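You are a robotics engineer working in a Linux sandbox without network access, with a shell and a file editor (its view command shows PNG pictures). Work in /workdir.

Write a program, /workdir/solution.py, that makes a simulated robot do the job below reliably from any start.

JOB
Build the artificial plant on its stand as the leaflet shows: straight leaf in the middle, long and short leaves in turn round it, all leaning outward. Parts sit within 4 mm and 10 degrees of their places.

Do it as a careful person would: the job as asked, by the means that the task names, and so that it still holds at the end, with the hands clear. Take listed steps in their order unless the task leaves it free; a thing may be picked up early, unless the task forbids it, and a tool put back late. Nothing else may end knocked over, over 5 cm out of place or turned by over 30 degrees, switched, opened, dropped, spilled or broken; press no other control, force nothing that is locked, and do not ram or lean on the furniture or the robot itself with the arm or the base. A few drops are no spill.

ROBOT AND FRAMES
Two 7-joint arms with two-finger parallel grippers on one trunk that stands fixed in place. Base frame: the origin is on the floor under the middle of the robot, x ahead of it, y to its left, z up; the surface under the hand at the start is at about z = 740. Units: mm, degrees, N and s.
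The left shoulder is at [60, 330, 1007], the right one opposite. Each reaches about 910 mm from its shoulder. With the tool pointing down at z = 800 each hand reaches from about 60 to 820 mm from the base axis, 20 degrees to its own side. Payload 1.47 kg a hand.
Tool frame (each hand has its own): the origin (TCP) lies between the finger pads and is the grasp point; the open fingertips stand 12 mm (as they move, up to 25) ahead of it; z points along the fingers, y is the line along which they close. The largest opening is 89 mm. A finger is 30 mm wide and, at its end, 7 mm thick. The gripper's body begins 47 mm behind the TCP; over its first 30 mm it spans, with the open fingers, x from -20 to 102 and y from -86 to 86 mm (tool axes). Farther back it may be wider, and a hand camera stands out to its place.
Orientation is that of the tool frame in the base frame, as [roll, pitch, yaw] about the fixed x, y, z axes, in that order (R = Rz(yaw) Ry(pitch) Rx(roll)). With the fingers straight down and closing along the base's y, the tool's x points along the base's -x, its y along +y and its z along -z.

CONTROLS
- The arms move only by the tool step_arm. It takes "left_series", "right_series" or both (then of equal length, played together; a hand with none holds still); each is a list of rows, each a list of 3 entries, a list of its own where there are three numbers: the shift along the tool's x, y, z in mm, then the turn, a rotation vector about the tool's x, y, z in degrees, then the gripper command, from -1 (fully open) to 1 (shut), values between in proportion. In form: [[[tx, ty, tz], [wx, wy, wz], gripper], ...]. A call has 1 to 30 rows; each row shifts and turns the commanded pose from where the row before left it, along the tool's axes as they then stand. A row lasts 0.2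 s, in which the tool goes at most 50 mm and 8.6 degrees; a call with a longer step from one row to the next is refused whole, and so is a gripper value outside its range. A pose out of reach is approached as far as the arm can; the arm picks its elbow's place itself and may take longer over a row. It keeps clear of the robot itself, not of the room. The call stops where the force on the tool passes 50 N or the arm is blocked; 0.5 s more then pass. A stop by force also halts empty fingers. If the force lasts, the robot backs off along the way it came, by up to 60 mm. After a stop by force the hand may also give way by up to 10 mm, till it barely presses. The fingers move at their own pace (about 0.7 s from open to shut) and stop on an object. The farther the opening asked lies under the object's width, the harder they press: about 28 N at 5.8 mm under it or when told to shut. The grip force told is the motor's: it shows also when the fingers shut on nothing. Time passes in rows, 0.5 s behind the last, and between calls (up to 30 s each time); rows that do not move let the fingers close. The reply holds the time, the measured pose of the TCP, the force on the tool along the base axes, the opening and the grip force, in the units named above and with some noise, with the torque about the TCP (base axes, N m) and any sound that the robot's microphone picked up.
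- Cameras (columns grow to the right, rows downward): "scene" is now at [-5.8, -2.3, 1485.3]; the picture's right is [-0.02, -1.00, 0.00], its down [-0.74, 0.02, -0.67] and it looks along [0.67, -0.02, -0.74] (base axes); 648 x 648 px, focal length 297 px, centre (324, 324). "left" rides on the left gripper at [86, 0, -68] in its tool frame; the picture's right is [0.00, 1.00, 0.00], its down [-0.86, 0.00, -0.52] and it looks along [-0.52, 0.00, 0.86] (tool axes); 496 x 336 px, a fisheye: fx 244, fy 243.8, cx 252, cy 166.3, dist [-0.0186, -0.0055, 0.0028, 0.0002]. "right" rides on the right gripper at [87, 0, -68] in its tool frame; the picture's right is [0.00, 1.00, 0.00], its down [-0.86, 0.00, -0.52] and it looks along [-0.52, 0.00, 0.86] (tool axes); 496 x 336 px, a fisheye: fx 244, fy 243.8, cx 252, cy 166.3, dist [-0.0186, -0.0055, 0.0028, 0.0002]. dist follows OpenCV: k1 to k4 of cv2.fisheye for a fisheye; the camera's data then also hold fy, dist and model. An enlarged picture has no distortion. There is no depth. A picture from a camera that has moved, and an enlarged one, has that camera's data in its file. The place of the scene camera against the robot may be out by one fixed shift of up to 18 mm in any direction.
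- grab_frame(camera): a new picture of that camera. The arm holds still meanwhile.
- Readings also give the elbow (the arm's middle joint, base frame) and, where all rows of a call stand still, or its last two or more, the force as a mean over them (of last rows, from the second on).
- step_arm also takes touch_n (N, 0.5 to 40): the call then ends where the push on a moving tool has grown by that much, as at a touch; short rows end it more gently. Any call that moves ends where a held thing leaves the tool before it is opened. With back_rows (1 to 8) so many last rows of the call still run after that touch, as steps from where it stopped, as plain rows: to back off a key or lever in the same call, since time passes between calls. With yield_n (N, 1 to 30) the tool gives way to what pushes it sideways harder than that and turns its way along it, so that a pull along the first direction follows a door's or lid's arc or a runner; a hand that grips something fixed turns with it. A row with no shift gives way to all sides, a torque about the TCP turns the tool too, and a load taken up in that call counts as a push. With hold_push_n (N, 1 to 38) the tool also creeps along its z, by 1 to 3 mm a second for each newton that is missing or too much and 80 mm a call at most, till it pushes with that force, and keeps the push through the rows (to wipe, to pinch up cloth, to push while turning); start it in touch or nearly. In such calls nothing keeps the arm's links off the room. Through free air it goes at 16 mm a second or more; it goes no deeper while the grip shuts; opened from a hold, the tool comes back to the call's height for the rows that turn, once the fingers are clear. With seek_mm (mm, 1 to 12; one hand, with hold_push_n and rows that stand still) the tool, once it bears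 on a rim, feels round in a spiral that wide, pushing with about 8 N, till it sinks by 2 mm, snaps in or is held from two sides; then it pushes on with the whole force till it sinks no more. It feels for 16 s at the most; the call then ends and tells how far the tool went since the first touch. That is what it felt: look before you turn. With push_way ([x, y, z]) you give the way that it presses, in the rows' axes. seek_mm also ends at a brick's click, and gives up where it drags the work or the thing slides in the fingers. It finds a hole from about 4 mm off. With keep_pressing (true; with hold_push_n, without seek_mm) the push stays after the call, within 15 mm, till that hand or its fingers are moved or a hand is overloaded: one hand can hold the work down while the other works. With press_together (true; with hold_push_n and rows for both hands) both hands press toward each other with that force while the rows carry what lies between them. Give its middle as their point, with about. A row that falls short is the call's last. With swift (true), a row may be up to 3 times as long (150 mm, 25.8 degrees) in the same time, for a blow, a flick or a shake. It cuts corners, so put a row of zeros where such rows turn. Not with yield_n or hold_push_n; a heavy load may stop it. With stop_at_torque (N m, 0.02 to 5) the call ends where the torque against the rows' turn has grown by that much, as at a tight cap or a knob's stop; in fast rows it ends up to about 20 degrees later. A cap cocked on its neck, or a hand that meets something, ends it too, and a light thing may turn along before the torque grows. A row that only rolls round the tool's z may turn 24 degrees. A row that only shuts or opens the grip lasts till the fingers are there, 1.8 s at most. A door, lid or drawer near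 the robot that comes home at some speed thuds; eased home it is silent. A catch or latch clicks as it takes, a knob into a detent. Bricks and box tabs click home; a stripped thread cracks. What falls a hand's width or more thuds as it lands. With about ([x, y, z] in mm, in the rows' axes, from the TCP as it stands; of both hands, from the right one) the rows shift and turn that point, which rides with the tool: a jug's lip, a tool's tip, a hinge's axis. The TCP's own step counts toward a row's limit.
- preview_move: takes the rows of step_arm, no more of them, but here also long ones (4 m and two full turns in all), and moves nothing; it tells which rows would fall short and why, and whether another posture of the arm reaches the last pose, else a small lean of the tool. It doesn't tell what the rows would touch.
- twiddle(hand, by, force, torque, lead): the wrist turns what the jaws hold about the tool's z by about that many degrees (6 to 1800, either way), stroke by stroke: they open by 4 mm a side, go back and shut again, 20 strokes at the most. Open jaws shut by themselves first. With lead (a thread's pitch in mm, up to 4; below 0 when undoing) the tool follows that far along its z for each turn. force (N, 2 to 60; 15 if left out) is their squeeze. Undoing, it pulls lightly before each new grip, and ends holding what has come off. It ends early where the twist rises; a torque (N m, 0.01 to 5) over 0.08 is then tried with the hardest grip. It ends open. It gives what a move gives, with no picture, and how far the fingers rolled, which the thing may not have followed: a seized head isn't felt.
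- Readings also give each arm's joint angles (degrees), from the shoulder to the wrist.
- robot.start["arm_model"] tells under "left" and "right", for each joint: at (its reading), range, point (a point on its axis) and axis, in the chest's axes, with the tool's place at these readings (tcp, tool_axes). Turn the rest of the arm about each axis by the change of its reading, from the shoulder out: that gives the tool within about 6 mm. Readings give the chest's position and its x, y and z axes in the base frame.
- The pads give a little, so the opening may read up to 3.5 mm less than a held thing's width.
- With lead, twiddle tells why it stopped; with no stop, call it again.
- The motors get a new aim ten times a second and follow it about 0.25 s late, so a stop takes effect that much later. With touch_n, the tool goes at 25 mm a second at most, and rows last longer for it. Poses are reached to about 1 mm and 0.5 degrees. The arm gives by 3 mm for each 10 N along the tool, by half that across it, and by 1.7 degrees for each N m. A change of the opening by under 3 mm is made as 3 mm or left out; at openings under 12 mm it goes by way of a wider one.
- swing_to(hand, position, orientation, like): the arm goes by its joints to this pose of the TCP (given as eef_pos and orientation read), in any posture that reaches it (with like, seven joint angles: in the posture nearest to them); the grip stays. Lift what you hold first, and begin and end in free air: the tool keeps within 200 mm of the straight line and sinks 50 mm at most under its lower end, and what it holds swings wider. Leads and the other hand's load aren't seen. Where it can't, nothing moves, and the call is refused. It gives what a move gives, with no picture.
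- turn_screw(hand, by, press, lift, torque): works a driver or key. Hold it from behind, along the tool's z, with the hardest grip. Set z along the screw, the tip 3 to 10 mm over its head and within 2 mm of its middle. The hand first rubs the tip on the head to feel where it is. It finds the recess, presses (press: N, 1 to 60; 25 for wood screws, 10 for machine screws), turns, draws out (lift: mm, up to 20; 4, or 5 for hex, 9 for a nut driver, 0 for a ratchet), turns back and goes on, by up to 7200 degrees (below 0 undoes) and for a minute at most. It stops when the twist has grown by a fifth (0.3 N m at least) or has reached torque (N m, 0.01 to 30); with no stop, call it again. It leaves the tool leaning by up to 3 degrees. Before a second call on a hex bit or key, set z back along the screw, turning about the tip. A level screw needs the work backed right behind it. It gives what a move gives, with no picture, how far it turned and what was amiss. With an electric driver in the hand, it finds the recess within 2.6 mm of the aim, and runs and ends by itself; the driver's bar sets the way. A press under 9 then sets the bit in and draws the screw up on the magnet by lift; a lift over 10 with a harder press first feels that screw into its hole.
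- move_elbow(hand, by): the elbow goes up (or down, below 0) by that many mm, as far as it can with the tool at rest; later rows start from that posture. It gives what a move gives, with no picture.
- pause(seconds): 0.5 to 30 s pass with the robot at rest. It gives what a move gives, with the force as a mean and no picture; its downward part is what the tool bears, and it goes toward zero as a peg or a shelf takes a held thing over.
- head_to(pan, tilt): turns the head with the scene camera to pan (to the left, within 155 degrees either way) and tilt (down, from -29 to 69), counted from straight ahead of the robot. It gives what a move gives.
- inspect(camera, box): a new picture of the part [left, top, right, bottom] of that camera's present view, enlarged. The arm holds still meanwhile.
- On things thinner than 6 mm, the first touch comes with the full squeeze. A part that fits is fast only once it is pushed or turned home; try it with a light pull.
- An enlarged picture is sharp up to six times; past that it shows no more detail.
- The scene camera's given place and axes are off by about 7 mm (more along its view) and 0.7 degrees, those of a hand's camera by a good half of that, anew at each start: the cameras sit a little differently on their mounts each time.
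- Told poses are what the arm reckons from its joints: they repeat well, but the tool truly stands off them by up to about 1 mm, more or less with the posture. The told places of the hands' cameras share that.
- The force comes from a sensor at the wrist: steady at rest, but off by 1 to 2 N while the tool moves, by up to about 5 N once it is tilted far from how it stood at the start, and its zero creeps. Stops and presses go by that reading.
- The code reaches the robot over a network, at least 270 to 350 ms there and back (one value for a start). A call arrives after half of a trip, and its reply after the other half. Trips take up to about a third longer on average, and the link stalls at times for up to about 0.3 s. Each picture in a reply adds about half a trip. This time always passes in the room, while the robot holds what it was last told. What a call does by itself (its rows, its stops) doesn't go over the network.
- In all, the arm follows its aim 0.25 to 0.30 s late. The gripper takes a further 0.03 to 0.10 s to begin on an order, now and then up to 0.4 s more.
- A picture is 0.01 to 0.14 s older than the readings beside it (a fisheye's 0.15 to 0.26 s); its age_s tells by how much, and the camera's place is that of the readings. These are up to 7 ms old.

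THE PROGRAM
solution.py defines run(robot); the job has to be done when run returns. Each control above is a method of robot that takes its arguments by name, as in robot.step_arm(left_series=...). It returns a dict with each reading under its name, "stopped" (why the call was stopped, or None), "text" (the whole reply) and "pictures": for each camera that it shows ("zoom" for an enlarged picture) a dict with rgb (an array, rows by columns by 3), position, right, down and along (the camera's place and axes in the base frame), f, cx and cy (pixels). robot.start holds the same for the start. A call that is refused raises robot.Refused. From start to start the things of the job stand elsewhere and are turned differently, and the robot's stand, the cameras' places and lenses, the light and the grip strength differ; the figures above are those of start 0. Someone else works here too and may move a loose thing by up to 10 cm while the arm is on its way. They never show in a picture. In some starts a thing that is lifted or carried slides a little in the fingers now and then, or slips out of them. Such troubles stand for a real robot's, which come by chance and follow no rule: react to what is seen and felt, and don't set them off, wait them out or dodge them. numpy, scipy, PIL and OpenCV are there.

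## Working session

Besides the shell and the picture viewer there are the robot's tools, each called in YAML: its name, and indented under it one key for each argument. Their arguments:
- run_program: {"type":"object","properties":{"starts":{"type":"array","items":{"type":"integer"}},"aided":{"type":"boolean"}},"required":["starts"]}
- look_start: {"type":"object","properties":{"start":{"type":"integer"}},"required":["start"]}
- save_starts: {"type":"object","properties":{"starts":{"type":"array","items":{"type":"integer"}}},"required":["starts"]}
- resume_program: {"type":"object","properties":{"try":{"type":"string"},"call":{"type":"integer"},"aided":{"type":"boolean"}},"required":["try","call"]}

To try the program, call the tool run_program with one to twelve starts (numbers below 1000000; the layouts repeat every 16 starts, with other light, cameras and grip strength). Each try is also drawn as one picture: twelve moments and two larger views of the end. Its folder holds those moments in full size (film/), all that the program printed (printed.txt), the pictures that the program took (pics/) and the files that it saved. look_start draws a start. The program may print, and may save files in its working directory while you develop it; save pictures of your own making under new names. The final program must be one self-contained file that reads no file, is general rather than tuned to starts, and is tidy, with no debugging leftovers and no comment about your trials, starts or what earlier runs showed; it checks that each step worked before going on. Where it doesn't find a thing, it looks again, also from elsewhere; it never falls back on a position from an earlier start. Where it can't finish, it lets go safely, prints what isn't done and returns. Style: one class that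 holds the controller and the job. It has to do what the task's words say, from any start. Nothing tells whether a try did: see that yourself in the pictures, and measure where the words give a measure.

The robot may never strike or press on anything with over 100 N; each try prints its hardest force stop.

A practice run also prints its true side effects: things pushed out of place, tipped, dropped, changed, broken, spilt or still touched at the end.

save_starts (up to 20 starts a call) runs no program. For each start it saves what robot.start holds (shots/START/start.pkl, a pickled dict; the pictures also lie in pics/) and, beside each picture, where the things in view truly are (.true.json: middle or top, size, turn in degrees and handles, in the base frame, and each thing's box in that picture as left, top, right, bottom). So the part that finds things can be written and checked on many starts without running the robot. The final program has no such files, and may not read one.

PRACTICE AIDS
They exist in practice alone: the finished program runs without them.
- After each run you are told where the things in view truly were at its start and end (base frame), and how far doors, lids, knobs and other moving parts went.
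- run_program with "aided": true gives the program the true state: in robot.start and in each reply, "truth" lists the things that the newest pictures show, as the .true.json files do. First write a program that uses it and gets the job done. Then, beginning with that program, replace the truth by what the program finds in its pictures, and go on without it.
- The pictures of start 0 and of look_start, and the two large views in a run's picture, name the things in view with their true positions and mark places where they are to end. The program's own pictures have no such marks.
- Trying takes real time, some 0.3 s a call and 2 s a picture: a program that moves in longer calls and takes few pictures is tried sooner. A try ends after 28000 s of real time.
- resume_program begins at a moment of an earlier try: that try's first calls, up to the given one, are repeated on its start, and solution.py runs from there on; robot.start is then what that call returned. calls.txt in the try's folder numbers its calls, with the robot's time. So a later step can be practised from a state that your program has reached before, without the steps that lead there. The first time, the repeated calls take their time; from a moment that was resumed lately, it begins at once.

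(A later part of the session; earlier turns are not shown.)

```bash
cd /workdir; sed -n 331,640p dev/p4_job.py; cat dev/tail.py; cat dev/ck.py; cat dev/ed.py; cat dev/seg dev/lg dev/sum
```

```text
        """
        thing, count = self.things[name], 1500
        rim, spot = self.cloud(name)[::3] @ PLANE, apply(thing.T, midrib(thing.kind, 0.2)[:3, 3])
        around = self.random.choice(rim, count) + 40 * np.exp(7j * self.random.random(count))
        nearest = rim[abs(rim - around[:, None]).argmin(1)]
        on_blade = np.arange(count) < count // 10
        normals = np.where(on_blade, -thing.T[:3, 2] @ PLANE, nearest - around)
        ways = normals / abs(normals) * np.exp(1j * self.random.uniform(-0.9, 0.9, count))
        starts = np.where(on_blade, spot @ PLANE, nearest - ways * self.random.uniform(10, 35, count))
        fixed = cKDTree(np.vstack([self.cloud(key) for key, other in self.things.items() if other.kind not in BLADES]))
        least = min(fixed.query(self.cloud(name)[::15])[0].min() - 3, 8)
        costs = np.outer(np.arange(1, 17) / 8, np.ones(count))
        for gyration, cone in ((35, 0.4), (65, 0.6)):
            outcomes, free = list(self.sliding(name, starts, ways, on_blade, gyration, cone)), True
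            for poses, cost in zip(outcomes, costs):
                points = carried(poses, as_balls(thing.shape.cloud[::15], 0))[..., :3]
                free &= fixed.query(points, distance_upper_bound=10)[0].min(1) > least
                free &= ndimage.map_coordinates(self.inset, ((points - CELLS[0, 0])[..., :2] / CELL).T, order=0).min(0) > 15
                idle = np.exp(-np.linalg.norm((poses - thing.T)[:, :3] @ [0, 0, 50, 1], axis=1) / 15)
                cost += np.where(free, self.awkwardness(name, poses) + 3 * idle, np.inf) / 2
        starts, best = np.where(on_blade[:, None], spot, level(starts) + TABLE * Z), costs.argmin(0)
        return [(starts[k], level(10 * (best[k] + 1) * ways[k]), outcomes[best[k]][k])
                for k in np.argsort(costs.min(0))[:np.isfinite(costs[0]).sum()]]

    def stroking(self, name, hand):
        """The best stroke that this hand can make: its posture over the start, the tool's pose there, the shift, the outcome."""
        thing, count = self.things[name], 60
        corners = grid([-15, 15], [-7, 7], [fingertip(0)])
        gap = self.room(hand, [name], self.body(OTHER[hand], self.rest[OTHER[hand]]), table=False)
        for start, shift, outcome in self.strokes(name)[:900]:
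            ray = (start - self.arms[hand].points[0]) * [1, 1, 0]
            tilts = np.clip((np.linalg.norm(ray) - 680) / 4 + self.random.uniform(-12, 25, count), 0, 62) * DEG
            tools = np.array([facing(start, np.tan(tilt) * unit(unit(ray) + self.random.normal(size=3) * [0.2, 0.2, 0]) - Z,
                                     self.random.normal(size=3)) for tilt in tilts])
            tips = corners @ tools[:, :3, :3].swapaxes(1, 2)
            lowest = tips[..., 2].min(1)
            weights = np.exp((lowest[:, None] - tips[..., 2]) / 3)[..., None]
            tools[:, :3, 3] -= (tips * weights).sum(1) / weights.sum(1) * [1, 1, 0] + np.outer(lowest, Z)
            tracks = np.stack([shifted(tools, by) for by in (45 * Z, 0 * Z, *np.linspace(shift / 16, shift, 16))], 1)
            balls = carried(tracks, gripper(0))
            own = self.cloud(name)[(thing.shape.cloud[:, 2] < 20) | (start[2] == TABLE)]
            clear = (cKDTree(own).query(balls[:, 1, :, :3])[0] - balls[:, 1, :, 3]).min(1) > 1
            clear &= underside(balls[:, 1]) > TABLE - 0.5
            if clear.any():
                clear[clear] = gap(balls[clear]).min(1) > 2
            if clear.any():
                postures, strain = self.plan(hand, tracks[clear][:, [0, 1, -1]])
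                strain[np.min([gap(self.arm_balls(hand, postures[:, k])) for k in (1, 2)], 0) < 5] = np.inf
                k = np.argmin(strain + tilts[clear])
                if np.isfinite(strain[k]):
                    return postures[k, 0], tools[clear][k], shift, outcome
        raise Trouble(f"the {name} cannot be gripped or pushed where it lies")

    def push(self, name):
        """Slides a leaf that cannot be gripped where it lies toward a place where it can."""
        hand = nearer_hand(self.middle(name)[0])
        posture, tool, shift, outcome = self.stroking(name, hand)
        self.log("push", name, tool[:3, 3], shift, tool[:3, 2], (outcome - self.things[name].T)[:3, 3], np.degrees(posture))
        self.park(OTHER[hand])
        self.jaws(hand, 0)
        self.require(self.travel(hand, posture, shifted(tool, 45 * Z)), f"the way to the {name} is blocked")
        self.move(hand, shifted(tool, 15 * Z), 10)
        self.move(hand, shifted(tool, -8 * Z), 1.2, touch_n=3)
        self.move(hand, shifted(self.aim[hand], shift), 3, hold_push_n=3.5, push_way=(-tool[2, :3]).tolist())
        self.things[name].T = outcome
        self.move(hand, shifted(self.tool(hand), 45 * Z), 12)
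        self.jaws(hand, 40)

    # The steps of the job

    def place_stand(self, name):
        stand = self.things[name]
        goal = self.bring(name, self.seats(name), 30)
        self.lower(name, goal)
        self.let_go(stand.hand)
        stand.T = goal

    def stack(self, name):
        """Sets the pot on the stand, or the weight or the disc in the pot."""
        thing, (base, _, height) = self.things[name], SEATS[name]
        hand, seat = thing.hand, self.things[base].T
        goal = self.bring(name, self.seats(name), height, TARGETS)
        middle = (self.middle(name)[0] + self.middle(base)[0]) / 2
        views = self.look(OTHER[hand], middle, 135, [name, base], [heading(k) - 0.6 * Z for k in range(6)])
        if views and not (self.refit(base, views, FLAT / 5 * [1, 1, 0, 0, 0, 0]) and close(self.things[base].T, seat, 5, 5)):
            self.undo(base)
            raise Trouble(f"the {base} has moved")
        self.things[base].T = seat
        self.refit(name, views + [self.peek(hand, *self.middle(name), [name])], FREE / 2)
        self.require(self.lower(name, goal) < 15, f"the {name} does not go down to its place")
        self.let_go(hand)
        thing.T = goal

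    def meeting(self, name):
        """Postures in which the hand at a leaf's collar and the other one can meet, and the other's grasp on the blade."""
        thing, count = self.things[name], 600
        giver, taker, grasps = thing.hand, OTHER[thing.hand], blade_grasps(thing.kind)
        tools = (self.seats(thing.kind)[:, None] @ grasps).reshape(-1, 4, 4)
        ahead = self.plan(taker, np.stack([tools, shifted(tools, 60 * Z), tools @ pose(-55 * Z)], 1))[1].reshape(-1, len(grasps)).min(0)
        ahead[self.hands_gap(thing.kind, inverse(thing.hold)[None])[0] < 14] = np.inf
        which = self.random.integers(len(grasps), size=count)
        places = self.random.uniform([400, -200, 880], [680, 200, 1080], (count, 3))
        ways = self.random.uniform([-0.3, 0.3, -1], [1, 1, 0], (count, 3)) * [1, SIDE[giver], 1]
        takes = np.array([facing(place, way, self.random.normal(size=3)) for place, way in zip(places, ways)])
        gives = takes @ np.linalg.inv(thing.hold @ grasps)[which]
        taking, cost = self.plan(taker, np.stack([takes, takes @ pose(-70 * Z)], 1))
        giving, more = self.plan(giver, np.stack([gives, gives @ pose(-70 * Z)], 1))
        cost += more + ahead[which] + (places[:, 2] - 880) / 200
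        for hand, postures in ((taker, taking), (giver, giving)):
            gap = self.room(hand, other=MAST)
            gaps = np.minimum(self.posture_gap(hand, postures[:, 0], gap), self.posture_gap(hand, postures[:, 1], gap))
            cost += np.where(gaps > 25, 2 * np.exp(-abs(gaps) / 40), np.inf)
        for k in np.argsort(cost)[:min(np.isfinite(cost).sum(), 30)]:
            pairs = [(giver, giving[k, 0]), (taker, taking[k, 0])]
            if all(self.room(hand, other=self.body(*other))(self.arm_balls(hand, posture[None]))[0] > 25
                   for (hand, posture), other in zip(pairs, pairs[::-1])):
                self.log("meeting", cost[k], places[k], takes[k, :3, 2], gives[k, :3, 2], np.degrees(giving[k, 0]), np.degrees(taking[k, 0]))
                return giving[k, 0], taking[k, 1], grasps[which[k]]
        raise Trouble(f"the {name} cannot be handed over from this grip")

    def hand_over(self, name):
        """Passes a leaf from the hand at its collar to the other one, which takes its blade from the tip."""
        thing = self.things[name]
        giver, taker = thing.hand, OTHER[thing.hand]
        self.jaws(taker, 26)
        for _ in range(3):
            giving, taking, grasp = self.meeting(name)
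            self.require(self.travel(giver, giving) and self.holds(giver), f"the {name} was not brought to the other hand")
            self.require(self.travel(taker, taking), "the other hand could not come to it")
            planned = thing.T @ grasp
            views = [self.peek(hand, *self.middle(name), [name]) for hand in SIDE]
            self.require(self.refit(name, views), f"the {name} has shifted in the hand")
            if close(planned, thing.T @ grasp, 20, 12):
                break
            self.park(taker)
        else:
            raise Trouble(f"the {name} does not stay still in the hand")
        self.move(taker, thing.T @ grasp @ pose(-70 * Z))
        self.require(self.move(taker, thing.T @ grasp, 5, touch_n=4), "the other hand met something")
        self.require(0.8 < self.jaws(taker, 0) < 8, f"the other hand missed the {name}")
        thing.hand, thing.hold = taker, inverse(grasp)
        self.let_go(giver, 70)
        self.require(self.holds(taker), f"the {name} slipped out")

    def sight(self, name, slot):
        """Measures a held leaf over its slot with both cameras, each set right by what it sees of the disc."""
        thing, disc = self.things[name], self.things["disc"]
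        point = apply(disc.T @ slot, 15 * Z)
        views = [self.peek(hand, point, 62, ["disc"]) for hand in (thing.hand, OTHER[thing.hand])]
        fits = [self.fit(disc.shape.mouths, disc.T, [view], [3, 2, 1, 0.5, 0.5], np.array([2, 2, 0, 0, 0, 0.005])) for view in views]
        self.log("disc", [(round(m, 2), (T - disc.T)[:3, 3], (yaw_of(T) - yaw_of(disc.T)) / DEG) for T, m in fits])
        self.require(max(match for _, match in fits) > 0.15, "the disc has moved")
        if all(match > 0.15 for _, match in fits):
            disc.T = fits[0][0]
            views[1].camera = shifted(views[1].camera, (disc.T - fits[1][0])[:3, 3])
        self.require(self.refit(name, views, PINCHED), f"the {name} has shifted in the hand")
        self.put(name, self.fit(thing.shape.foot, thing.T, views, [1, 0.5, 0.5], np.array([0.5, 0.5, 0.5, 0, 0, 0]))[0])

    def peg_error(self, name, goal):
        """How far the end of a leaf's peg stands beside where it would be at the goal."""
        return np.hypot(*apply(inverse(goal) @ self.things[name].T, -PEG * Z)[:2])

    def align(self, name, goal):
        """Nudges a held leaf till its peg is at the goal; the arm's aim is too coarse for one move to do that."""
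        thing = self.things[name]
        for count in range(10):
            tilt = pose(-PEG * Z, self.random.uniform(-1, 1, 3) * [1, 1, 0.3] * min(count / 4, 0.8) * DEG) @ pose(PEG * Z)
            self.move(thing.hand, goal @ tilt @ inverse(thing.hold), 10)
            self.require(self.holds(thing.hand), f"the {name} slipped out")
            if self.peg_error(name, goal) < 0.25 + 0.03 * count:
                break

    def insert(self, name):
        """Stands a leaf that is held by its blade in a free slot, or in the socket."""
        thing, disc = self.things[name], self.things["disc"]
        hand, helper = thing.hand, OTHER[thing.hand]
        self.park(helper)
        slot = inverse(disc.T) @ self.bring(name, self.seats(thing.kind), ENTRY[thing.kind], TARGETS)
        self.move(hand, disc.T @ slot @ pose((PEG + 16) * Z) @ inverse(thing.hold), 15)
        out = (disc.T @ slot)[:3, 1]
        self.require(self.look(helper, apply(disc.T @ slot, 15 * Z), 62, [name, "disc"], [out - 0.9 * Z, -out - 0.9 * Z], 220),
                     "the other camera cannot see the slot")
        self.sight(name, slot)
        offsets = [0 * Z] + [size * heading(k * 90 * DEG + turn) for size, turn in ((0.7, 0), (1.2, 45 * DEG)) for k in (1, 3, 0, 2)]
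        for _ in range(16):
            hover = slot @ pose(offsets[0] + (PEG + 4) * Z)
            self.align(name, disc.T @ hover)
            self.sight(name, slot)
            self.log("error", 10 * (apply(inverse(disc.T @ slot) @ thing.T, -PEG * Z)), turn_of(inverse(disc.T @ slot) @ thing.T) / DEG)
            if self.peg_error(name, disc.T @ hover) < 0.6 and close(thing.T, disc.T @ hover, 3, 2):
                self.move(hand, shifted(self.aim[hand], -(PEG + 7) * disc.T[:3, 2]), 1.0, touch_n=4)
                height = apply(inverse(disc.T @ slot), thing.T[:3, 3])[2]
                self.log("inserted", height)
                if height < PEG - 8:
                    break
                self.move(hand, shifted(self.aim[hand], 5 * Z), 2)
                offsets.append(offsets.pop(0))
        else:
            raise Trouble(f"the {name} does not go into its slot")
        self.let_go(hand, 70, 24)
        thing.T = disc.T @ slot

    def hindrance(self, name):
        """A loose part that has to be moved first: a leaf that lies on the thing, or anything on the stand's place."""
        cloud = self.cloud(name)
        for other, thing in self.things.items():
            if other != name and thing.kind in STEPS and not thing.done:
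                points = self.cloud(other)
                if name == "stand" and np.hypot(*(points - self.site)[:, :2].T).min() < SITE_RADIUS:
                    return other
                rise = (points[:, None, 2] - cloud[:, 2])[cdist(points[:, :2], cloud[:, :2]) < 4]
                if thing.kind in BLADES and len(rise) and np.median(rise) > 0 and cdist(points, cloud).min() < 12:
                    return other
        return None

    def easiest(self, kind):
        """The part of this kind that is the easiest to get into its place."""
        costs = {}
        for name in self.named(kind):
            if not self.things[name].done:
                grasp = self.choose_grasp(name)
                costs[name] = 0 if self.seated(name) else (grasp.cost if grasp else 30) + 10 * bool(self.hindrance(name))
        self.require(costs, f"no {kind} {'leaf ' * (kind in BLADES)}was found")
        return min(costs, key=costs.get)

    def advance(self, kind):
        """Puts a part of this kind in its place, or does one thing that has to be done before that."""
        if kind == "stand":
            self.site = self.choose_site()
        wanted = self.easiest(kind)
        name = wanted if self.seated(wanted) else self.hindrance(wanted) or wanted
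        self.examine(name)
        if self.things[name].done:
            return
        grasp = self.choose_grasp(name)
        if not grasp:
            self.require(self.things[name].kind in BLADES, f"the {name} cannot be gripped where it is")
            self.push(name)
            return
        self.take(name, grasp)
        by_collar = kind in BLADES and grasp.pose[2, 3] < 55
        if name != wanted or by_collar and (abs(self.state[grasp.hand + "_grip_width"] - 15) > 2.5
                                            or self.hands_gap(kind, grasp.pose[None]).max() < 18):
            self.set_aside(name)
            return
        if by_collar:
            self.hand_over(name)
        (self.insert if kind in BLADES else self.stack if kind in SEATS else self.place_stand)(name)
        self.examine(name)

    def review(self):
        """Looks at the finished plant once more, and takes back the leaves that no longer sit right."""
        views = self.look_round(apply(self.things["disc"].T, 60 * Z), 140, list(self.things), 3, 300)
        for name in [name for kind in BLADES for name in self.named(kind)]:
            thing = self.things[name]
            thing.done, before = False, thing.T
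            thing.done = self.refit(name, views, FREE / 2) and self.seated(name)
            if not thing.done:
                thing.T = before
                self.examine(name)

    def free_hands(self):
        """Lays down what is held, draws the empty hands back and takes both arms out of the way."""
        held = {thing.hand: name for name, thing in self.things.items() if thing.hand and self.holds(thing.hand)}
        for hand in SIDE:
            if hand not in held:
                self.let_go(hand, 50 * (self.tool(hand)[2, 3] < 1100))
                self.park(hand)
        for hand, name in held.items():
            thing = self.things[name]
            over_plant = np.hypot(*(thing.T[:3, 3] - self.site)[:2]) < SITE_RADIUS and thing.T[2, 3] < TABLE + 260
            self.move(hand, shifted(self.tool(hand), (ENTRY.get(thing.kind, 70) if over_plant else 30) * Z), 12)
            try:
                self.set_aside(name)
            except Trouble:
                self.move(hand, shifted(self.tool(hand), (TABLE - self.cloud(name)[:, 2].min()) * Z), 3, touch_n=4)
                self.let_go(hand)
            self.park(hand)

    def build(self, surveyed=False):
        fewest, attempts, troubled = len(STEPS), 0, False
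        while self.remaining() and attempts < 14:
            try:
                for count in range(0 if surveyed else 2):
                    self.survey(70 * (count > 0 or troubled))
                    if not self.missing():
                        break
                surveyed = True
                self.advance(self.remaining()[0])
                if not self.remaining():
                    self.review()
            except (Trouble, self.robot.Refused) as trouble:
                print(f"Looking again: {trouble}.")
                surveyed, troubled = False, True
                self.free_hands()
            attempts = 0 if len(self.remaining()) < fewest else attempts + 1
            fewest = min(fewest, len(self.remaining()))
        for hand in SIDE:
            self.park(hand)
        print(f"Not done: {', '.join(self.remaining())}." if self.remaining() else "The plant is built.")


import pickle, time, traceback
np.set_printoptions(suppress=True, precision=1, linewidth=200)
MAXBAD = 12
LOG = open("log.txt", "w")
def fmt(a):
    if isinstance(a, (float, np.floating)): return "%.2f" % a
    if isinstance(a, (list, tuple)): return "[" + " ".join(map(fmt, a)) + "]"
    return str(a)
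class Spy:
    def __init__(s, robot): s.r = robot; s.start = robot.start; s.Refused = robot.Refused; s.n = 0; s.shots = []; s.P = None; s.truth = None
    def __getattr__(s, name):
        def call(**k):
            try: r = getattr(s.r, name)(**k)
            except s.r.Refused as x:
                print("  ! refused", name, x, file=LOG, flush=True); raise
            s.n += 1
            if r.get("truth"): s.truth = r["truth"]
            if name == "inspect":
                z = dict(r["pictures"]["zoom"], cam=k["camera"], call=s.n, state={a: b for a, b in s.P.state.items() if a[:4] in ("left", "righ")}, truth=r.get("truth"),
                         things={n: (t.kind, t.T.copy(), t.hand, t.done) for n, t in s.P.things.items()}, mount=dict(s.P.mount))
                z["rgb"] = cv2.imencode(".png", z["rgb"])[1]; s.shots.append(z)
                print("  #%d shot %d %s" % (s.n, len(s.shots) - 1, k["camera"]), file=LOG)
            elif name in ("step_arm", "swing_to"):
                h = k.get("hand") or ("left" if "left_series" in k else "right")
                print("  #%d %s %s" % (s.n, name[:4], h[0]), len(k.get(h + "_series", [])), "T" if "touch_n" in k else "", np.array(r[h + "_eef_pos"]), np.round(r[h + "_joint angles"]).astype(int),
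                      "w", r[h + "_grip_width"], "F", np.array(r[h + "_contact_force"]), r["stopped"] or "", file=LOG, flush=True)
            return r
        return call
class Dev(Planter):
    def log(self, *a): print(*map(fmt, a), file=LOG, flush=True)
    def follow(self, hand, poses, stride=35.0, **o):
        ok = super().follow(hand, poses, stride, **o); d, a = apart(self.tool(hand), poses[-1])
        print("     off %.2f %.2f" % (d, a / DEG), "" if ok else "SHORT", file=LOG); return ok
    caution = 0.0
    def free_hands(self):
        import sys
        self.log("TROUBLE", sys.exc_info()[1], "@", self.robot.n); self.bad = getattr(self, "bad", 0) + 1
        super().free_hands()
        if self.bad > MAXBAD: raise SystemError("too many troubles")
KEEP = "things batches mount inset site floor white caution opening aim rest arms random".split()
def traced(name):
    def call(self, *a, **k):
        pickle.dump({k_: getattr(self, k_) for k_ in KEEP if hasattr(self, k_)} | {"n": self.robot.n}, open("ck%d.pkl" % self.robot.n, "wb"))
        self.log("==", name, [x for x in a if isinstance(x, (str, int))], "@", self.robot.n)
        return getattr(Planter, name)(self, *a, **k)
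    return call
for _n in "survey advance stack hand_over insert set_aside push review".split():
    if hasattr(Planter, _n): setattr(Dev, _n, traced(_n))
def run(robot):
    spy = Spy(robot)
    if CK:
        import base64, zlib
        d = pickle.loads(zlib.decompress(base64.b64decode(CK))); spy.n = d.pop("n")
        P = spy.P = Dev.__new__(Dev); P.robot = spy; P.state = dict(robot.start); P.__dict__.update(d)
        for t in P.things.values(): t.shape = SHAPES.get(t.kind, t.shape)
    else:
        P = spy.P = Dev(spy)
    t0 = time.time()
    try:
        MODE(P)
    except Exception:
        traceback.print_exc(file=LOG); print(traceback.format_exc()[-100:])
    P.log("real", time.time() - t0, "cpu", time.process_time(), "sim", P.state["time"], "calls", spy.n)
    pickle.dump(dict(shots=spy.shots, white=P.white, start={k: v for k, v in robot.start.items()}, things={n: (t.kind, t.T, t.hand, t.done) for n, t in P.things.items()}), open("shots.pkl", "wb"))
exec(open('/workdir/dev/show.py').read().split("if __name__")[0])
import glob,re
def loadck(run,call):
    d=sorted(glob.glob(f'/workdir/runs/{run}*'))[0]
    n=max(k for k in (int(re.findall(r'ck(\d+)',f)[0]) for f in glob.glob(d+'/ck*.pkl')) if k<=call)
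    return pickle.load(open(f'{d}/ck{n}.pkl','rb'))
def sheet(ims,nc=4,W=480):
    ims=[cv2.resize(im,(W,W),interpolation=cv2.INTER_AREA) for im in ims]
    while len(ims)%nc: ims.append(0*ims[0])
    cv2.imwrite('/tmp/s.png',np.vstack([np.hstack(ims[i:i+nc]) for i in range(0,len(ims),nc)]))
def sub(f,a,b,n=1):
    f='/workdir/dev/'+f; s=open(f).read(); assert s.count(a)>=1,(f,a); open(f,'w').write(s.replace(a,b) if n==0 else s.replace(a,b,n))
def put(f,name,text):
    """replace method or function `name` by text"""
    import re
    f='/workdir/dev/'+f; s=open(f).read()
    m=re.search(r'^( *)(@staticmethod\n *)?def %s\('%name,s,re.M); assert m,name
    ind=m.group(1); e=re.compile(r'\n\n+(?= {0,%d}\S)'%len(ind)).search(s,m.end())
    end=e.start() if e else len(s.rstrip('\n'))
    if text.strip(): s=s[:m.start()]+text.strip('\n')+s[end:]
    else: s=s[:m.start()].rstrip('\n')+s[end:]
    open(f,'w').write(s)
def after(f,name,text):
    import re
    g='/workdir/dev/'+f; s=open(g).read()
    m=re.search(r'^( *)(@staticmethod\n *)?def %s\('%name,s,re.M); assert m,name
    ind=m.group(1); e=re.compile(r'\n\n+(?= {0,%d}\S)'%len(ind)).search(s,m.end())
    end=e.start() if e else len(s.rstrip('\n'))
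    open(g,'w').write(s[:end]+('\n\n' if ind else '\n\n\n')+text.strip('\n')+s[end:])
#!/bin/bash
# seg run from to
/workdir/dev/lg $1 all | awk -v a=$2 -v b=$3 '{ if (match($0,/^ ?#[0-9]+/)) { n=substr($0,RSTART,RLENGTH); gsub(/[ #]/,"",n); n+=0 } if (n>=a && n<=b) print }' | cut -c1-${4:-170}
#!/bin/bash
# lg run [grep-pattern]: compact log
f=$(ls -d /workdir/runs/$1 /workdir/runs/$1* 2>/dev/null | head -1)/log.txt
if [ "$2" = all ]; then sed -e ':a;N;$!ba;s/\n     off/ off/g' $f | sed 's/  */ /g'; else grep -v '^  #\|^     off' $f | sed 's/  */ /g'; fi
#!/bin/bash
# sum run [from] [to]: one-line summary
/workdir/dev/seg $1 ${2:-0} ${3:-99999} | grep "^==\|TROUBLE\|^grasp\|^inserted\|^real" | grep -v "== advance\|== stack\|== hand_over" | sed -e 's/^\(grasp [a-z]* leaf [0-9] [lr]\)[a-z]* \([0-9.]*\).*/\1 \2/' -e 's/^\(grasp [a-z]* [lr]\)[a-z]* \([0-9.]*\).*/\1 \2/' -e 's/== //' -e 's/ leaf//' | awk '{printf "%s | ", $0} END {print ""}'
```

```bash
cd /workdir; dev/sum 020_start18; dev/seg 020_start18 1020 1110 200 | tail -120
```

```text
survey [0] @ 0 | survey [70] @ 77 | grasp stand r 0.21 | grasp pot l 0.15 | grasp weight l 0.39 | grasp disc r 0.47 | grasp short l 2 | insert [short 2] @ 288 | inserted -0.49 | grasp short l 1 | insert [short 1] @ 344 | inserted -0.52 | grasp short l 3 | insert [short 3] @ 396 | inserted -0.90 | grasp long l 2 | insert [long 2] @ 468 | inserted -1.01 | grasp long l 3 | TROUBLE the long 3 has moved @ 506 | survey [70] @ 509 | grasp long l 3 | TROUBLE the long 3 has moved @ 583 | survey [70] @ 586 | grasp long l 3 | TROUBLE the long 3 has moved @ 657 | survey [70] @ 660 | grasp long l 3 | insert [long 3] @ 749 | inserted -0.92 | push [long 1] @ 786 | push [long 1] @ 799 | grasp long l 1 | TROUBLE the other hand could not come to it @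 855 | survey [70] @ 859 | grasp long l 1 | insert [long 1] @ 914 | inserted -0.22 | grasp straight l 1 | insert [straight 1] @ 965 | inserted -0.11 | TROUBLE the straight 1 is not where it was thought to be @ 998 | survey [70] @ 1002 | survey [70] @ 1034 | grasp straight l 1 | TROUBLE the straight 1 has moved @ 1086 | survey [70] @ 1091 | TROUBLE the straight 1 is not where it was thought to be @ 1143 | survey [70] @ 1147 | TROUBLE the straight 1 is not where it was thought to be @ 1208 | survey [70] @ 1211 | survey [70] @ 1249 | TROUBLE no straight was found @ 1295 | survey [70] @ 1299 | survey [70] @ 1336 | TROUBLE no straight was found @ 1380 | survey [70] @ 1383 | survey [70] @ 1422 | TROUBLE no straight was found @ 1462 | survey [70] @ 1465 | survey [70] @ 1516 | TROUBLE no straight was found @ 1553 | survey [70] @ 1557 | survey [70] @ 1595 | TROUBLE no straight was found @ 1636 | real 2918.27 cpu 560.91 sim 3805.70 calls 1639 | 
leaf 0.33 0 89 13 [868. -46. 850.] [0.3 0.4 0.8] 5 short 0.18
leaf 0.33 0 76 2 [914. -92. 744.] [ 0. -1. 0.] 1 short 0.05
== survey [70] @ 1034
 #1035 step r 13 [ 329.8 -499.6 1150.4] [ -6 -30 -18 113 -9 96 -22] w 30.4 F [-0.3 -1.4 -0.8] off 0.60 0.37 
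 #1036 step l 6 [ 385.6 414. 1133.8] [-24 -51 2 141 15 62 -27] w 28.1 F [0.9 0. 0.3] off 0.34 0.10 
 #1037 shot 354 left
 #1038 shot 355 left
 #1039 step l 8 [ 614.5 466.3 1112.2] [-22 -4 6 110 13 45 -23] w 28.1 F [0.6 0. 0.9] off 1.89 0.28 
 #1040 shot 356 left
 #1041 shot 357 left
 #1042 step l 14 [ 572.8 123.7 1101.5] [ -6 -8 30 114 -13 45 32] w 28.1 F [0.7 0.2 0.5] off 0.92 0.19 
 #1043 shot 358 left
 #1044 shot 359 left
 #1045 step l 12 [ 304. 97. 1118.6] [ 13 -53 30 138 5 65 36] w 28.1 F [ 0.6 -0.2 0.8] off 0.75 0.31 
 #1046 swin l 0 [ 305.1 96.7 1119.1] [ 58 -43 2 136 -27 71 65] w 28.1 F [0.8 0.2 0.9] 
 #1047 shot 360 left
 #1048 shot 361 left
 #1049 step l 7 [ 463. 230.8 1185. ] [ 44 -49 -17 142 -55 43 54] w 28.1 F [ 1.2 -0.2 1.6] off 0.49 0.18 
 #1050 shot 362 left
 #1051 shot 363 left
 #1052 step l 16 [ 329.9 500.2 1151.1] [ 39 -46 -40 111 -28 105 1] w 28.1 F [-0.2 -0.5 0.4] off 1.12 0.14 
 #1053 swin l 0 [ 330.5 500.8 1149.8] [-31 -28 -1 113 0 95 -32] w 28.1 F [-0.5 -0.4 0.3] 
 #1054 step r 6 [ 386.6 -461.5 1146.6] [ -6 -48 -16 136 -2 61 -19] w 30.4 F [-0.8 0.9 -2. ] off 0.62 0.15 
 #1055 shot 364 right
 #1056 shot 365 right
 #1057 step r 8 [ 561.6 -384.3 1096.2] [ 0 -18 -7 126 2 41 -8] w 30.4 F [-1. 0.7 -1.5] off 1.12 0.15 
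 #1058 shot 366 right
 #1059 shot 367 right
 #1060 step r 14 [ 656.9 -126.1 1120. ] [ 12 8 11 94 -17 50 30] w 30.4 F [-1. 0.1 -1.9] off 0.60 0.14 
 #1061 shot 368 right
 #1062 shot 369 right
 #1063 step r 11 [ 378.8 -145.8 1150.1] [ 23 -42 12 132 -10 62 36] w 30.4 F [-0.6 0.6 -1.7] off 0.73 0.26 
 #1064 shot 370 right
 #1065 shot 371 right
 #1066 step r 8 [ 513.6 -256.2 1164.6] [ 11 -37 -1 144 -25 20 29] w 30.4 F [-1.5 1.2 -2.6] off 0.89 0.33 
 #1067 shot 372 right
 #1068 shot 373 right
leaflet 7.81
rack [222. 60.] [ 725.6 -270.8 740. ] 90.14 0.44
rack [172. 61.] [757.1 236.9 740. ] 87.41 0.47
leaf 0.54 0 368 51 [ 894. -187. 757.] [-0.9 -0.5 0.1] 0 None 0
leaf 0.54 0 317 39 [ 869. -153. 756.] [-0.2 1. 0.2] 0 None 0
leaf 0.54 0 278 25 [ 889. -157. 778.] [-0. -0.4 0.9] 0 None 0
leaf 0.54 0 253 10 [919. -93. 749.] [ 0.5 0.8 -0.1] 0 None 0
leaf 0.54 0 243 28 [ 841. -142. 802.] [ 0.1 -1. 0.2] 5 long 0.20
leaf 0.54 0 215 26 [ 840. -201. 800.] [ 0. -0.8 -0.7] 5 short 0.14
leaf 0.54 0 189 15 [ 908. -172. 777.] [0.9 0.4 0.1] 0 None 0
leaf 0.54 0 174 61 [348. 5. 930.] [ 0.1 -0.1 -1. ] 1 straight 0.46
leaf 0.54 0 113 30 [863. -49. 840.] [-0.4 -0.2 -0.9] 5 short 0.19
leaf 0.54 0 83 7 [893. -34. 765.] [-0.7 -0.1 0.7] 0 None 0
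leaf 0.54 0 76 8 [895. -36. 804.] [ 0.7 0.7 -0.2] 0 None 0
leaf 0.54 0 68 13 [ 866. -171. 845.] [ 0.1 -0.8 0.5] 5 short 0.18
leaf 0.54 2 368 47 [ 893. -186. 754.] [-0.9 -0.4 0.1] 0 None 0
leaf 0.54 2 321 36 [ 874. -139. 758.] [-0.8 0.4 0.4] 0 None 0
leaf 0.54 2 285 21 [ 905. -169. 783.] [ 0.8 0.2 -0.6] 0 None 0
leaf 0.54 2 264 10 [919. -93. 749.] [ 0.5 0.8 -0.1] 0 None 0
leaf 0.54 2 254 28 [ 841. -142. 802.] [ 0.1 -1. 0.2] 5 short 0.29
leaf 0.54 2 226 26 [ 840. -201. 800.] [ 0. -0.8 -0.7] 5 short 0.30
leaf 0.45 0 368 53 [ 895. -185. 759.] [-0.9 -0.5 0.1] 0 None 0
leaf 0.45 0 315 39 [ 870. -157. 756.] [-0.2 0.9 0.2] 1 short 0.19
leaf 0.45 0 276 25 [ 889. -158. 778.] [ 0. 0.4 -0.9] 0 None 0
leaf 0.45 0 251 10 [919. -93. 749.] [ 0.5 0.8 -0.1] 0 None 0
leaf 0.45 0 241 28 [ 841. -142. 802.] [ 0.1 -1. 0.2] 5 short 0.29
leaf 0.45 0 213 26 [ 840. -201. 800.] [ 0. -0.8 -0.7] 5 short 0.30
leaf 0.45 0 187 61 [348. 5. 930.] [ 0.1 -0.1 -1. ] 1 straight 0.46
== advance [straight] @ 1068
 #1069 step r 14 [ 329.8 -499. 1150. ] [ 6 -33 -25 113 -13 97 -17] w 30.4 F [-0.7 -1.4 -1.1] off 1.02 0.14 
 #1070 step l 20 [ 406.7 40.8 1111.4] [ 1 -1 27 96 21 92 -23] w 28.1 F [-0.4 -0.6 0.6] off 2.76 0.39 
 #1071 shot 374 left
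 #1072 step l 15 [ 288.4 15.1 1160.6] [ 19 -25 27 108 10 86 -122] w 28.1 F [-0.2 -0.1 0.5] off 0.34 0.37 
 #1073 shot 375 left
leaf 0.54 0 384 261 [352. -4. 933.] [-0.4 0. -0.9] 0 None 0
leaf 0.54 0 123 69 [368. -3. 918.] [ 0.4 -0. 0.9] 1 straight 0.45
leaf 0.54 0 54 47 [331. -4. 942.] [-0.5 0.1 -0.9] 1 straight 0.14
 #1074 step l 30 [ 329.6 499.8 1149.9] [-35 -28 2 114 1 95 -33] w 28.1 F [-0.3 -0.2 0.6] off 0.46 0.37 
 #1075 step r 16 [ 441. -72.8 1162.2] [ 31 4 -14 84 31 103 -59] w 30.4 F [-1.1 -3.7 -0.6] off 1.28 0.29 
 #1076 shot 376 right
 #1077 step r 12 [ 243.3 -38.6 1261.2] [ 52 -27 4 97 2 95 -96] w 30.4 F [-0.8 -1. -1.4] off 0.29 0.25 
 #1078 shot 377 right
leaf 0.54 2 384 268 [352. -4. 941.] [-1. -0. 0.] 0 None 0
 #1079 step r 4 [ 305.9 -40.2 1160.5] [ 46 -29 0 117 7 77 -82] w 30.4 F [-1.1 -1.6 -1.1] off 0.82 0.20 
 #1080 shot 378 right
 #1081 step r 9 [ 479.9 -76.8 1122.5] [ 26 22 -18 69 41 117 -90] w 30.4 F [-1.9 -4.7 -0.2] off 1.49 0.31 
 #1082 shot 379 right
leaf 0.54 2 116 97 [352. -3. 914.] [-1. -0. -0.3] 1 short 0.14
leaf 0.45 0 384 262 [352. -4. 933.] [-0.4 0. -0.9] 0 None 0
leaf 0.45 0 122 78 [337. -4. 933.] [-0.5 -0. 0.9] 3 long 0.39
leaf 0.45 0 44 42 [374. -3. 929.] [-0.4 0. -0.9] 2 straight 0.46
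grasp straight leaf 1 right 0.12 26.00 [ 0. -0. -1.] [ 49.3 -6.7 0. 101.7 -1.6 85.6 -14.4]
 #1083 step r 1 [ 480.4 -77.1 1121.1] [ 26 23 -18 69 41 117 -90] w 25.6 F [-1.4 -5.1 -0.7] 
 #1084 step r 10 [ 355.5 -65.2 1172.7] [ 48 -7 -8 90 3 103 -31] w 25.6 F [-0.4 -1.9 -0.8] off 1.39 0.12 
 #1085 step r 3 [ 351.7 -1.4 1104.1] [ 51 -7 -2 102 -2 86 -14] w 25.6 F [-0.3 -1.3 -0.6] off 0.18 0.12 
 #1086 shot 380 right
refit straight leaf 1 1 0.07 [-1.6 0.4 0. ] 0.14
TROUBLE the straight leaf 1 has moved @ 1086
 #1087 step l 1 [ 328. 499.8 1149.7] [-35 -29 2 114 1 95 -33] w 28.1 F [-0.6 0. 0.4] off 1.14 0.00 
 #1088 step r 1 [ 351.4 -1.4 1104. ] [ 51 -7 -2 102 -2 86 -14] w 25.6 F [-0.4 -1.3 -0.8] off 0.00 0.00 
 #1089 step r 4 [ 349. -60.6 1145.1] [ 51 -14 -9 102 2 92 -9] w 25.6 F [-0.6 -1.4 -1.2] off 0.65 0.36 
 #1090 step r 19 [ 329.2 -500. 1149.8] [ 20 -37 -33 112 -19 100 -10] w 25.6 F [-0.6 -1.5 -0.8] off 0.82 0.25 
 #1091 swin r 0 [ 330.3 -499.8 1149.9] [-31 -28 -1 113 0 95 -32] w 25.6 F [-0.5 -1.2 -0.7] 
== survey [70] @ 1091
 #1092 step l 6 [ 373.5 483. 1130.5] [-31 -46 -4 139 16 62 -38] w 28.1 F [0.3 0.3 0.9] off 0.65 0.33 
 #1093 shot 381 left
 #1094 shot 382 left
 #1095 step l 6 [ 552.6 482.8 1092.5] [-28 -14 6 122 18 44 -31] w 28.1 F [0.2 0.3 0.5] off 0.45 0.20 
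 #1096 shot 383 left
 #1097 shot 384 left
 #1098 step l 12 [ 567.1 127.1 1085.7] [-20 -11 43 117 -8 42 29] w 28.1 F [0.3 0.6 0.6] off 0.27 0.33 
 #1099 swin l 0 [ 567.6 127.8 1085.6] [ 24 -8 1 117 -19 44 36] w 28.1 F [0.4 0.3 0.7] 
 #1100 shot 385 left
 #1101 shot 386 left
 #1102 step l 10 [ 371.6 68.5 1117.9] [ 32 -32 15 130 -16 60 52] w 28.1 F [0.5 0.2 0.9] off 1.10 0.41 
 #1103 shot 387 left
 #1104 shot 388 left
 #1105 step l 14 [ 524.8 319.7 1192.7] [ 21 -38 -17 138 -30 25 24] w 28.1 F [1. 0.3 1.2] off 1.16 0.35 
 #1106 shot 389 left
 #1107 shot 390 left
 #1108 step l 12 [ 330.2 499.8 1150.9] [ 16 -35 -30 112 -17 98 -13] w 28.1 F [-0.8 -0.3 0.5] off 0.94 0.50 
 #1109 swin l 0 [ 330.4 499.9 1149.6] [-31 -28 -1 113 0 95 -32] w 28.1 F [-0.6 -0.2 0.4] 
 #1110 step r 7 [ 411.2 -437.3 1124.3] [-24 -44 1 139 15 57 -29] w 25.6 F [-0.9 0.5 -2.2] off 0.88 0.23 
```

```bash
cd /workdir; cat dev/show.py; for s in 19 21 24 28 30; do echo "--- $s"; dev/lg 020_start$s | grep -B3 TROUBLE | cut -c1-200; done
```

```text
# show.py run idx,idx [W] [ncols] : shots with the outlines of things as known two shots later
exec(open('/workdir/dev/off.py').read())
def loadrun(d):
    import glob
    d=sorted(glob.glob(f'/workdir/runs/{d}*'))[0]; D=pickle.load(open(d+'/shots.pkl','rb'))
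    P=fresh(int(d.split('start')[-1])%16); P.white=D.get('white',P.white); P.log=print; return P,D
def restore(P,D,i,later=0,skip=None):
    S=D['shots']; z=dict(S[i]); z['rgb']=cv2.imdecode(z['rgb'],1); P.state.update(z['state']); P.mount=dict(z['mount'] if not later else S[min(i+later,len(S)-1)]['mount']); P.robot.shot=z
    th=S[i+later]['things'] if i+later<len(S) else D['things']
    P.things={n:SimpleNamespace(kind=k,shape=SHAPES[k],T=T,hand=h,done=d,hold=inverse(P.tool(h))@T if h else None) for n,(k,T,h,d) in th.items() if k in SHAPES}
    v=P.snap(z['cam'],[0,0,1,1],list(P.things) if skip is None else skip); v.rgb=z['rgb']; return v
if __name__=='__main__' and sys.argv[0].endswith('show.py'):
    P,D=loadrun(sys.argv[1]); W=int(sys.argv[3]) if len(sys.argv)>3 else 496; nc=int(sys.argv[4]) if len(sys.argv)>4 else 4; ims=[]
    for a in sys.argv[2].split(','):
        i=int(a.rstrip('+r')); v=restore(P,D,i,a.count('+'))
        im=v.rgb[...,::-1].copy() if 'r' in a else drawing(P,v); im=cv2.resize(im,(W,W),interpolation=cv2.INTER_AREA); cv2.putText(im,a,(3,14),0,.5,(0,255,255),1); ims.append(im)
    while len(ims)%nc: ims.append(0*ims[0])
    cv2.imwrite('/tmp/s.png',np.vstack([np.hstack(ims[i:i+nc]) for i in range(0,len(ims),nc)]))
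--- 19
meeting 1.58 [529.1 33.3 895.9] [-0.2 -0.9 -0.3] [-0.5 0.3 -0.8] [ 14.1 36.2 0. 85.1 26.2 89. -80.8] [ 9.7 27.6 0. 111.7 76. 75.5 -11.9]
refit long leaf 2 2 0.49 [ 0.6 0.2 -0.3] 3.44
== insert [long leaf 2] @ 487
TROUBLE the long leaf 2 was not brought to its place @ 490
--
refit straight leaf 1 1 0.67 [0.3 0.4 0. ] 0.05
== hand_over [straight leaf 1] @ 713
meeting 1.90 [593.3 29.8 985.2] [ 0. -0.8 -0.6] [-0. 0.6 -0.8] [ 11.1 21.6 0. 104.2 43.1 56. 72.7] [ 14.7 17.3 0. 105.8 66.2 58.2 -20.3]
TROUBLE the straight leaf 1 was not brought to the other hand @ 715
--
meeting 1.92 [669.3 87.4 993.2] [ 0. -0.8 -0.6] [ 0.1 0.6 -0.8] [15.3 34.1 0. 84.8 40.9 55.1 82.4] [ 5.9 30.1 0. 86.1 60.7 69.4 -25.1]
refit straight leaf 1 2 0.43 [ 0.7 0.2 -0.4] 6.42
== insert [straight leaf 1] @ 772
TROUBLE the straight leaf 1 was not brought to its place @ 774
--- 21
refit pot 2 0.44 [-0.3 0.1 0. ] 0.53
grasp pot left 0.14 24 [-0. -0.1 -1. ] [ 2.8 32.8 0. 83.3 3.3 66.5 -42.1]
refit pot 1 0.02 [1.5 0.1 0. ] 0.72
TROUBLE the pot has moved @ 99
--- 24
refit disc 2 0.91 [-0.8 -0.1 0. ] 0.04
grasp disc right 0.39 38 [ 0. -0. -1.] [ 16.5 14.1 0. 119.2 -0. 46.7 2.4]
refit disc 1 0.86 [-0.4 0.4 0. ] 0.01
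TROUBLE the fingers missed the disc @ 198
--- 28
inserted 1.03
refit short leaf 2 2 0.55 [ 0.1 -0.8 -0.5] 2.60
== advance [short] @ 298
TROUBLE the short leaf 1 is not where it was thought to be @ 303
--
refit long leaf 1 1 0.60 [-0.2 1. 0. ] 0.14
== hand_over [long leaf 1] @ 486
meeting 1.82 [635.1 55.3 912.1] [ 0. -1. -0.] [-0.1 0.1 -1. ] [ 19.8 35.5 0. 72. 10.2 75.3 110.1] [ 3.3 43.6 0. 95.1 91.6 86.2 -55.9]
TROUBLE the long leaf 1 was not brought to the other hand @ 488
--
leaf 0.54 0 133 77 [315. 12. 934.] [-0.3 0.2 0.9] 1 long 0.60
grasp long leaf 3 right 0.30 26.00 [ 0.2 -0. -1. ] [ 63.2 -16.8 0. 116.9 -12.9 76.9 -10.8]
refit long leaf 3 1 0.00 [0.1 0.9 0. ] 0.45
TROUBLE the long leaf 3 has moved @ 634
--- 30
grasp weight left 0.90 40 [-0. 0. -1.] [ 5.3 -2.8 0. 141.2 0. 41.6 21.1]
refit weight 1 0.37 [ 0.9 -0. 0. ] 0.10
== stack [weight] @ 139
TROUBLE the weight was not brought to its place @ 140
--
refit short leaf 1 1 0.60 [-0.5 -0.4 0. ] 0.04
== hand_over [short leaf 1] @ 277
meeting 1.69 [574.1 188.9 886.4] [-0.1 1. -0.2] [-0.4 -0. -0.9] [ 3.9 29.1 0. 88. 3.8 83.7 96.1] [ 30.1 49.5 0. 81.4 93.3 64.9 -17.2]
TROUBLE the short leaf 1 was not brought to the other hand @ 279
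--
grasp straight leaf 1 right 1.61 29.00 [-0.2 -0.4 -0.9] [ 16. 34.7 0. 93.4 -23.7 70.7 -42.7]
refit straight leaf 1 1 0.58 [0.6 0.7 0. ] 0.13
== set_aside [straight leaf 1] @ 604
TROUBLE the straight leaf 1 was not brought to its place @ 606
--
leaf 0.54 0 2028 1688 [ 515. -257. 754.] [-1. -0. -0.] 2 long 0.71
grasp long leaf 2 right 0.78 29.00 [-0.2 0. -1. ] [ 9.1 8.2 0. 130.3 2.4 53.3 7.8]
refit long leaf 2 1 0.61 [ 1.5 -0.8 0. ] 0.05
TROUBLE the long leaf 2 slipped out @ 655
```

```bash
cd /workdir; dev/lg 020_start18 all | grep -n "force\|blocked\|left the" | cut -c1-260; dev/seg 020_start18 985 1002 200; python dev/show.py 020_start18 330,331,332,333,374,375,376,377 420 4
```

```text
239: #143 step r 13 T [325.3 12.5 791.3] [ 45 11 7 136 -3 33 80] w 5.5 F [ 0.2 -0.3 0.4] stopped in row 11 (right hand): the force on the tool changed by as much as was asked; the commanded pose now lies on the row's line, as far along as the tool got off 5.00
278: #173 step l 13 T [408.3 -26.6 874.4] [ 43 15 2 113 2 57 -72] w 6.5 F [-0.3 0.2 -2.1] stopped in row 13 (left hand): the force on the tool changed by as much as was asked; the commanded pose now lies on the row's line, as far along as the tool got off 3.95
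320: #205 step l 13 T [354.4 -3.4 838.5] [ 36 8 13 131 -3 43 24] w 19.9 F [-0.2 0.1 -2.9] stopped in row 8 (left hand): the force on the tool changed by as much as was asked; the commanded pose now lies on the row's line, as far along as the tool got off 5.85 
360: #235 step r 14 T [352.1 -2.3 895.8] [ 16 -1 32 130 0 50 44] w 19.9 F [ 0. -0.5 -0.2] stopped in row 14 (right hand): the force on the tool changed by as much as was asked; the commanded pose now lies on the row's line, as far along as the tool got off 3.8
453: #309 step r 30 T [348.4 61. 954.2] [ 42 21 22 92 -19 89 64] w 4.3 F [ 0.8 -0.5 -0.1] stopped in row 30 (right hand): the force on the tool changed by as much as was asked; the commanded pose now lies on the row's line, as far along as the tool got off 2.8
479: #329 step l 10 T [748.4 476.6 767.3] [ 4 62 -23 60 12 58 69] w 28.8 F [-0.4 0.1 0.6] stopped in row 10 (left hand): the force on the tool changed by as much as was asked; the commanded pose now lies on the row's line, as far along as the tool got off 1.51
520: #361 step r 30 T [408.9 -31.6 954.9] [ 15 9 17 109 18 77 -39] w 4.3 F [ 0. -2.5 0.2] stopped in row 30 (right hand): the force on the tool changed by as much as was asked; the commanded pose now lies on the row's line, as far along as the tool got off 2.2
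547: #382 step l 14 T [743.1 222. 795.8] [ 23 49 -5 85 -64 47 -66] w 37.6 F [-0.2 1. 1. ] stopped in row 14 (left hand): the force on the tool changed by as much as was asked; the commanded pose now lies on the row's line, as far along as the tool got off 1.60
610: #430 step r 30 T [298.8 -38.9 954.1] [ 58 -33 -6 158 -19 33 122] w 4.3 F [-0.2 -0.5 -0.7] stopped in row 30 (right hand): the force on the tool changed by as much as was asked; the commanded pose now lies on the row's line, as far along as the tool got of
680: #485 step r 30 T [ 296.3 27.3 1000.9] [ 30 -10 32 122 -12 68 2] w 4.0 F [ 0.8 0.3 -1.1] stopped in row 30 (right hand): the force on the tool changed by as much as was asked; the commanded pose now lies on the row's line, as far along as the tool got off 
1143: #771 step l 30 T [403.2 31.7 997.6] [ 16 0 18 112 15 74 -27] w 4.3 F [ 0.1 -0.5 0.7] stopped in row 30 (left hand): the force on the tool changed by as much as was asked; the commanded pose now lies on the row's line, as far along as the tool got off 2.2
1170: #792 step r 20 T [ 781.3 -246.7 777.1] [ 19 58 -20 66 22 47 74] w 0.0 F [-0.2 -0.2 -0.4] stopped in row 16 (right hand): the force on the tool changed by as much as was asked; the commanded pose now lies on the row's line, as far along as the tool got of
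1187: #805 step r 20 T [ 796.5 -300.9 780. ] [-1 52 3 80 14 24 14] w 0.0 F [-0.4 0.1 -1.1] stopped in row 16 (right hand): the force on the tool changed by as much as was asked; the commanded pose now lies on the row's line, as far along as the tool got off 8.
1189: #807 step r 24 [ 787.8 -444.8 775.5] [-16 53 7 78 16 28 0] w 0.0 F [-0.8 1.2 1.5] stopped in row 21 (right hand): the force on the tool passed its limit at 50 N (the readings are from after the stop); the commanded pose is now the measured one off 16.24 
1257: #843 step r 8 T [ 784.1 -467.1 775.3] [-15 58 9 66 -20 43 -75] w 28.8 F [0. 0.4 0. ] stopped in row 6 (right hand): the force on the tool changed by as much as was asked; the commanded pose now lies on the row's line, as far along as the tool got off 5.7
1273: #855 step l 25 [ 334.1 497.2 1148. ] [-22 -28 -7 113 -3 95 -28] w 24.8 F [-0.5 -0.3 0.5] stopped in row 1 (right hand): the held thing left the tool; the commanded pose is now the measured one off 516.96 78.42 SHORT
1331: #902 step r 9 T [586.2 40.3 765.8] [ 34 49 2 78 -3 54 -19] w 28.8 F [-0.4 -1.6 0.1] stopped in row 9 (right hand): the force on the tool changed by as much as was asked; the commanded pose now lies on the row's line, as far along as the tool got off 1.84
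1367: #929 step l 30 T [ 357.4 -64.4 1002.1] [ 38 16 22 90 -12 89 66] w 4.0 F [-1. 0.3 0.5] stopped in row 30 (left hand): the force on the tool changed by as much as was asked; the commanded pose now lies on the row's line, as far along as the tool got off 2.
1395: #951 step r 5 T [ 712.7 -465.2 765.8] [ -1 56 -17 68 17 60 9] w 30.4 F [-0.4 -1.1 -0.2] stopped in row 5 (right hand): the force on the tool changed by as much as was asked; the commanded pose now lies on the row's line, as far along as the tool got off 
1439: #986 step l 30 T [ 351.9 -4.7 1046.7] [ 38 -7 9 111 2 76 -9] w 4.0 F [-0.3 -0.1 0.6] stopped in row 30 (left hand): the force on the tool changed by as much as was asked; the commanded pose now lies on the row's line, as far along as the tool got off 3.6
 #985 shot 329 right
disc [[0.62 [-0. -0. 0.] -0.02] [0.57 [ 0.6 -0.3 0. ] -0.11]]
refit straight leaf 1 2 0.35 [-0.3 -0.3 -0.5] 0.24
error [ 1. -3.3 33.9] [-0.2 0.7 0.1]
 #986 step l 30 T [ 351.9 -4.7 1046.7] [ 38 -7 9 111 2 76 -9] w 4.0 F [-0.3 -0.1 0.6] stopped in row 30 (left hand): the force on the tool changed by as much as was asked; the commanded pose now lies 
inserted -0.11
 #987 step l 1 [ 351.9 -4.7 1046.7] [ 38 -7 9 111 2 76 -9] w 28.1 F [-0.2 -0.2 0.4] 
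 #988 step l 5 [ 352.8 -4. 1116.1] [38 -6 10 99 2 87 -8] w 28.1 F [-0.1 -0.1 0.5] off 0.65 0.00 
 #989 step l 2 [ 382.6 22.6 1144.3] [ 35 -7 7 96 3 88 -11] w 28.1 F [ 0.1 -0.4 0.5] off 0.56 0.23 
 #990 step l 24 [ 329.8 500.1 1148.8] [ 5 -32 -24 113 -13 96 -18] w 28.1 F [-0.2 -0.3 0.4] off 1.22 0.46 
 #991 step r 11 [ 353. -49.3 1198.4] [ 77 -17 -26 96 -7 93 101] w 30.4 F [-0.2 -1.1 -1.4] off 1.21 0.26 
 #992 shot 330 right
 #993 step r 11 [ 295.9 48.3 1141. ] [ 86 -2 -14 92 -25 96 47] w 30.4 F [-0.2 -0.3 -1.1] off 1.06 0.26 
 #994 shot 331 right
refit straight leaf 1 2 0.47 [ 1.4 -2.4 -3.5] 1.70
== advance [straight] @ 994
 #995 step r 8 [ 388.9 -6.2 1159.8] [ 68 4 -28 80 6 100 50] w 30.4 F [ 0.1 -1.7 -1.2] off 1.53 0.16 
 #996 shot 332 right
 #997 step r 16 [ 292.5 45.4 1185.2] [ 89 -6 -19 90 -20 95 4] w 30.4 F [-0.1 -0.5 -1.7] off 0.61 0.30 
 #998 shot 333 right
leaf 0.54 0 51 51 [350. -7. 911.] [-0.1 0. -1. ] 0 None 0
leaf 0.54 2 51 51 [350. -7. 911.] [-0.1 0. -1. ] 0 None 0
leaf 0.45 0 51 51 [350. -7. 911.] [-0.1 0. -1. ] 0 None 0
leaf 0.33 0 51 51 [350. -7. 911.] [-0.1 0. -1. ] 0 None 0
TROUBLE the straight leaf 1 is not where it was thought to be @ 998
 #999 step l 1 [ 330.2 499.8 1149. ] [ 5 -32 -24 113 -13 96 -18] w 28.1 F [-0.3 -0.4 0.3] off 0.00 0.00 
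 #1000 step r 1 [ 292.8 45.3 1185.2] [ 89 -6 -19 90 -20 95 4] w 30.4 F [-0.2 -0.4 -1.8] off 0.00 0.00 
 #1001 step r 22 [ 329.2 -500.3 1149.6] [ 46 -49 -41 110 -32 108 5] w 30.4 F [-0.5 -1.4 -1. ] off 0.94 0.22 
 #1002 swin r 0 [ 330.3 -500.1 1149.5] [-31 -28 -1 113 0 95 -32] w 30.4 F [-0.5 -1.5 -1.1] 
== survey [70] @ 1002
```

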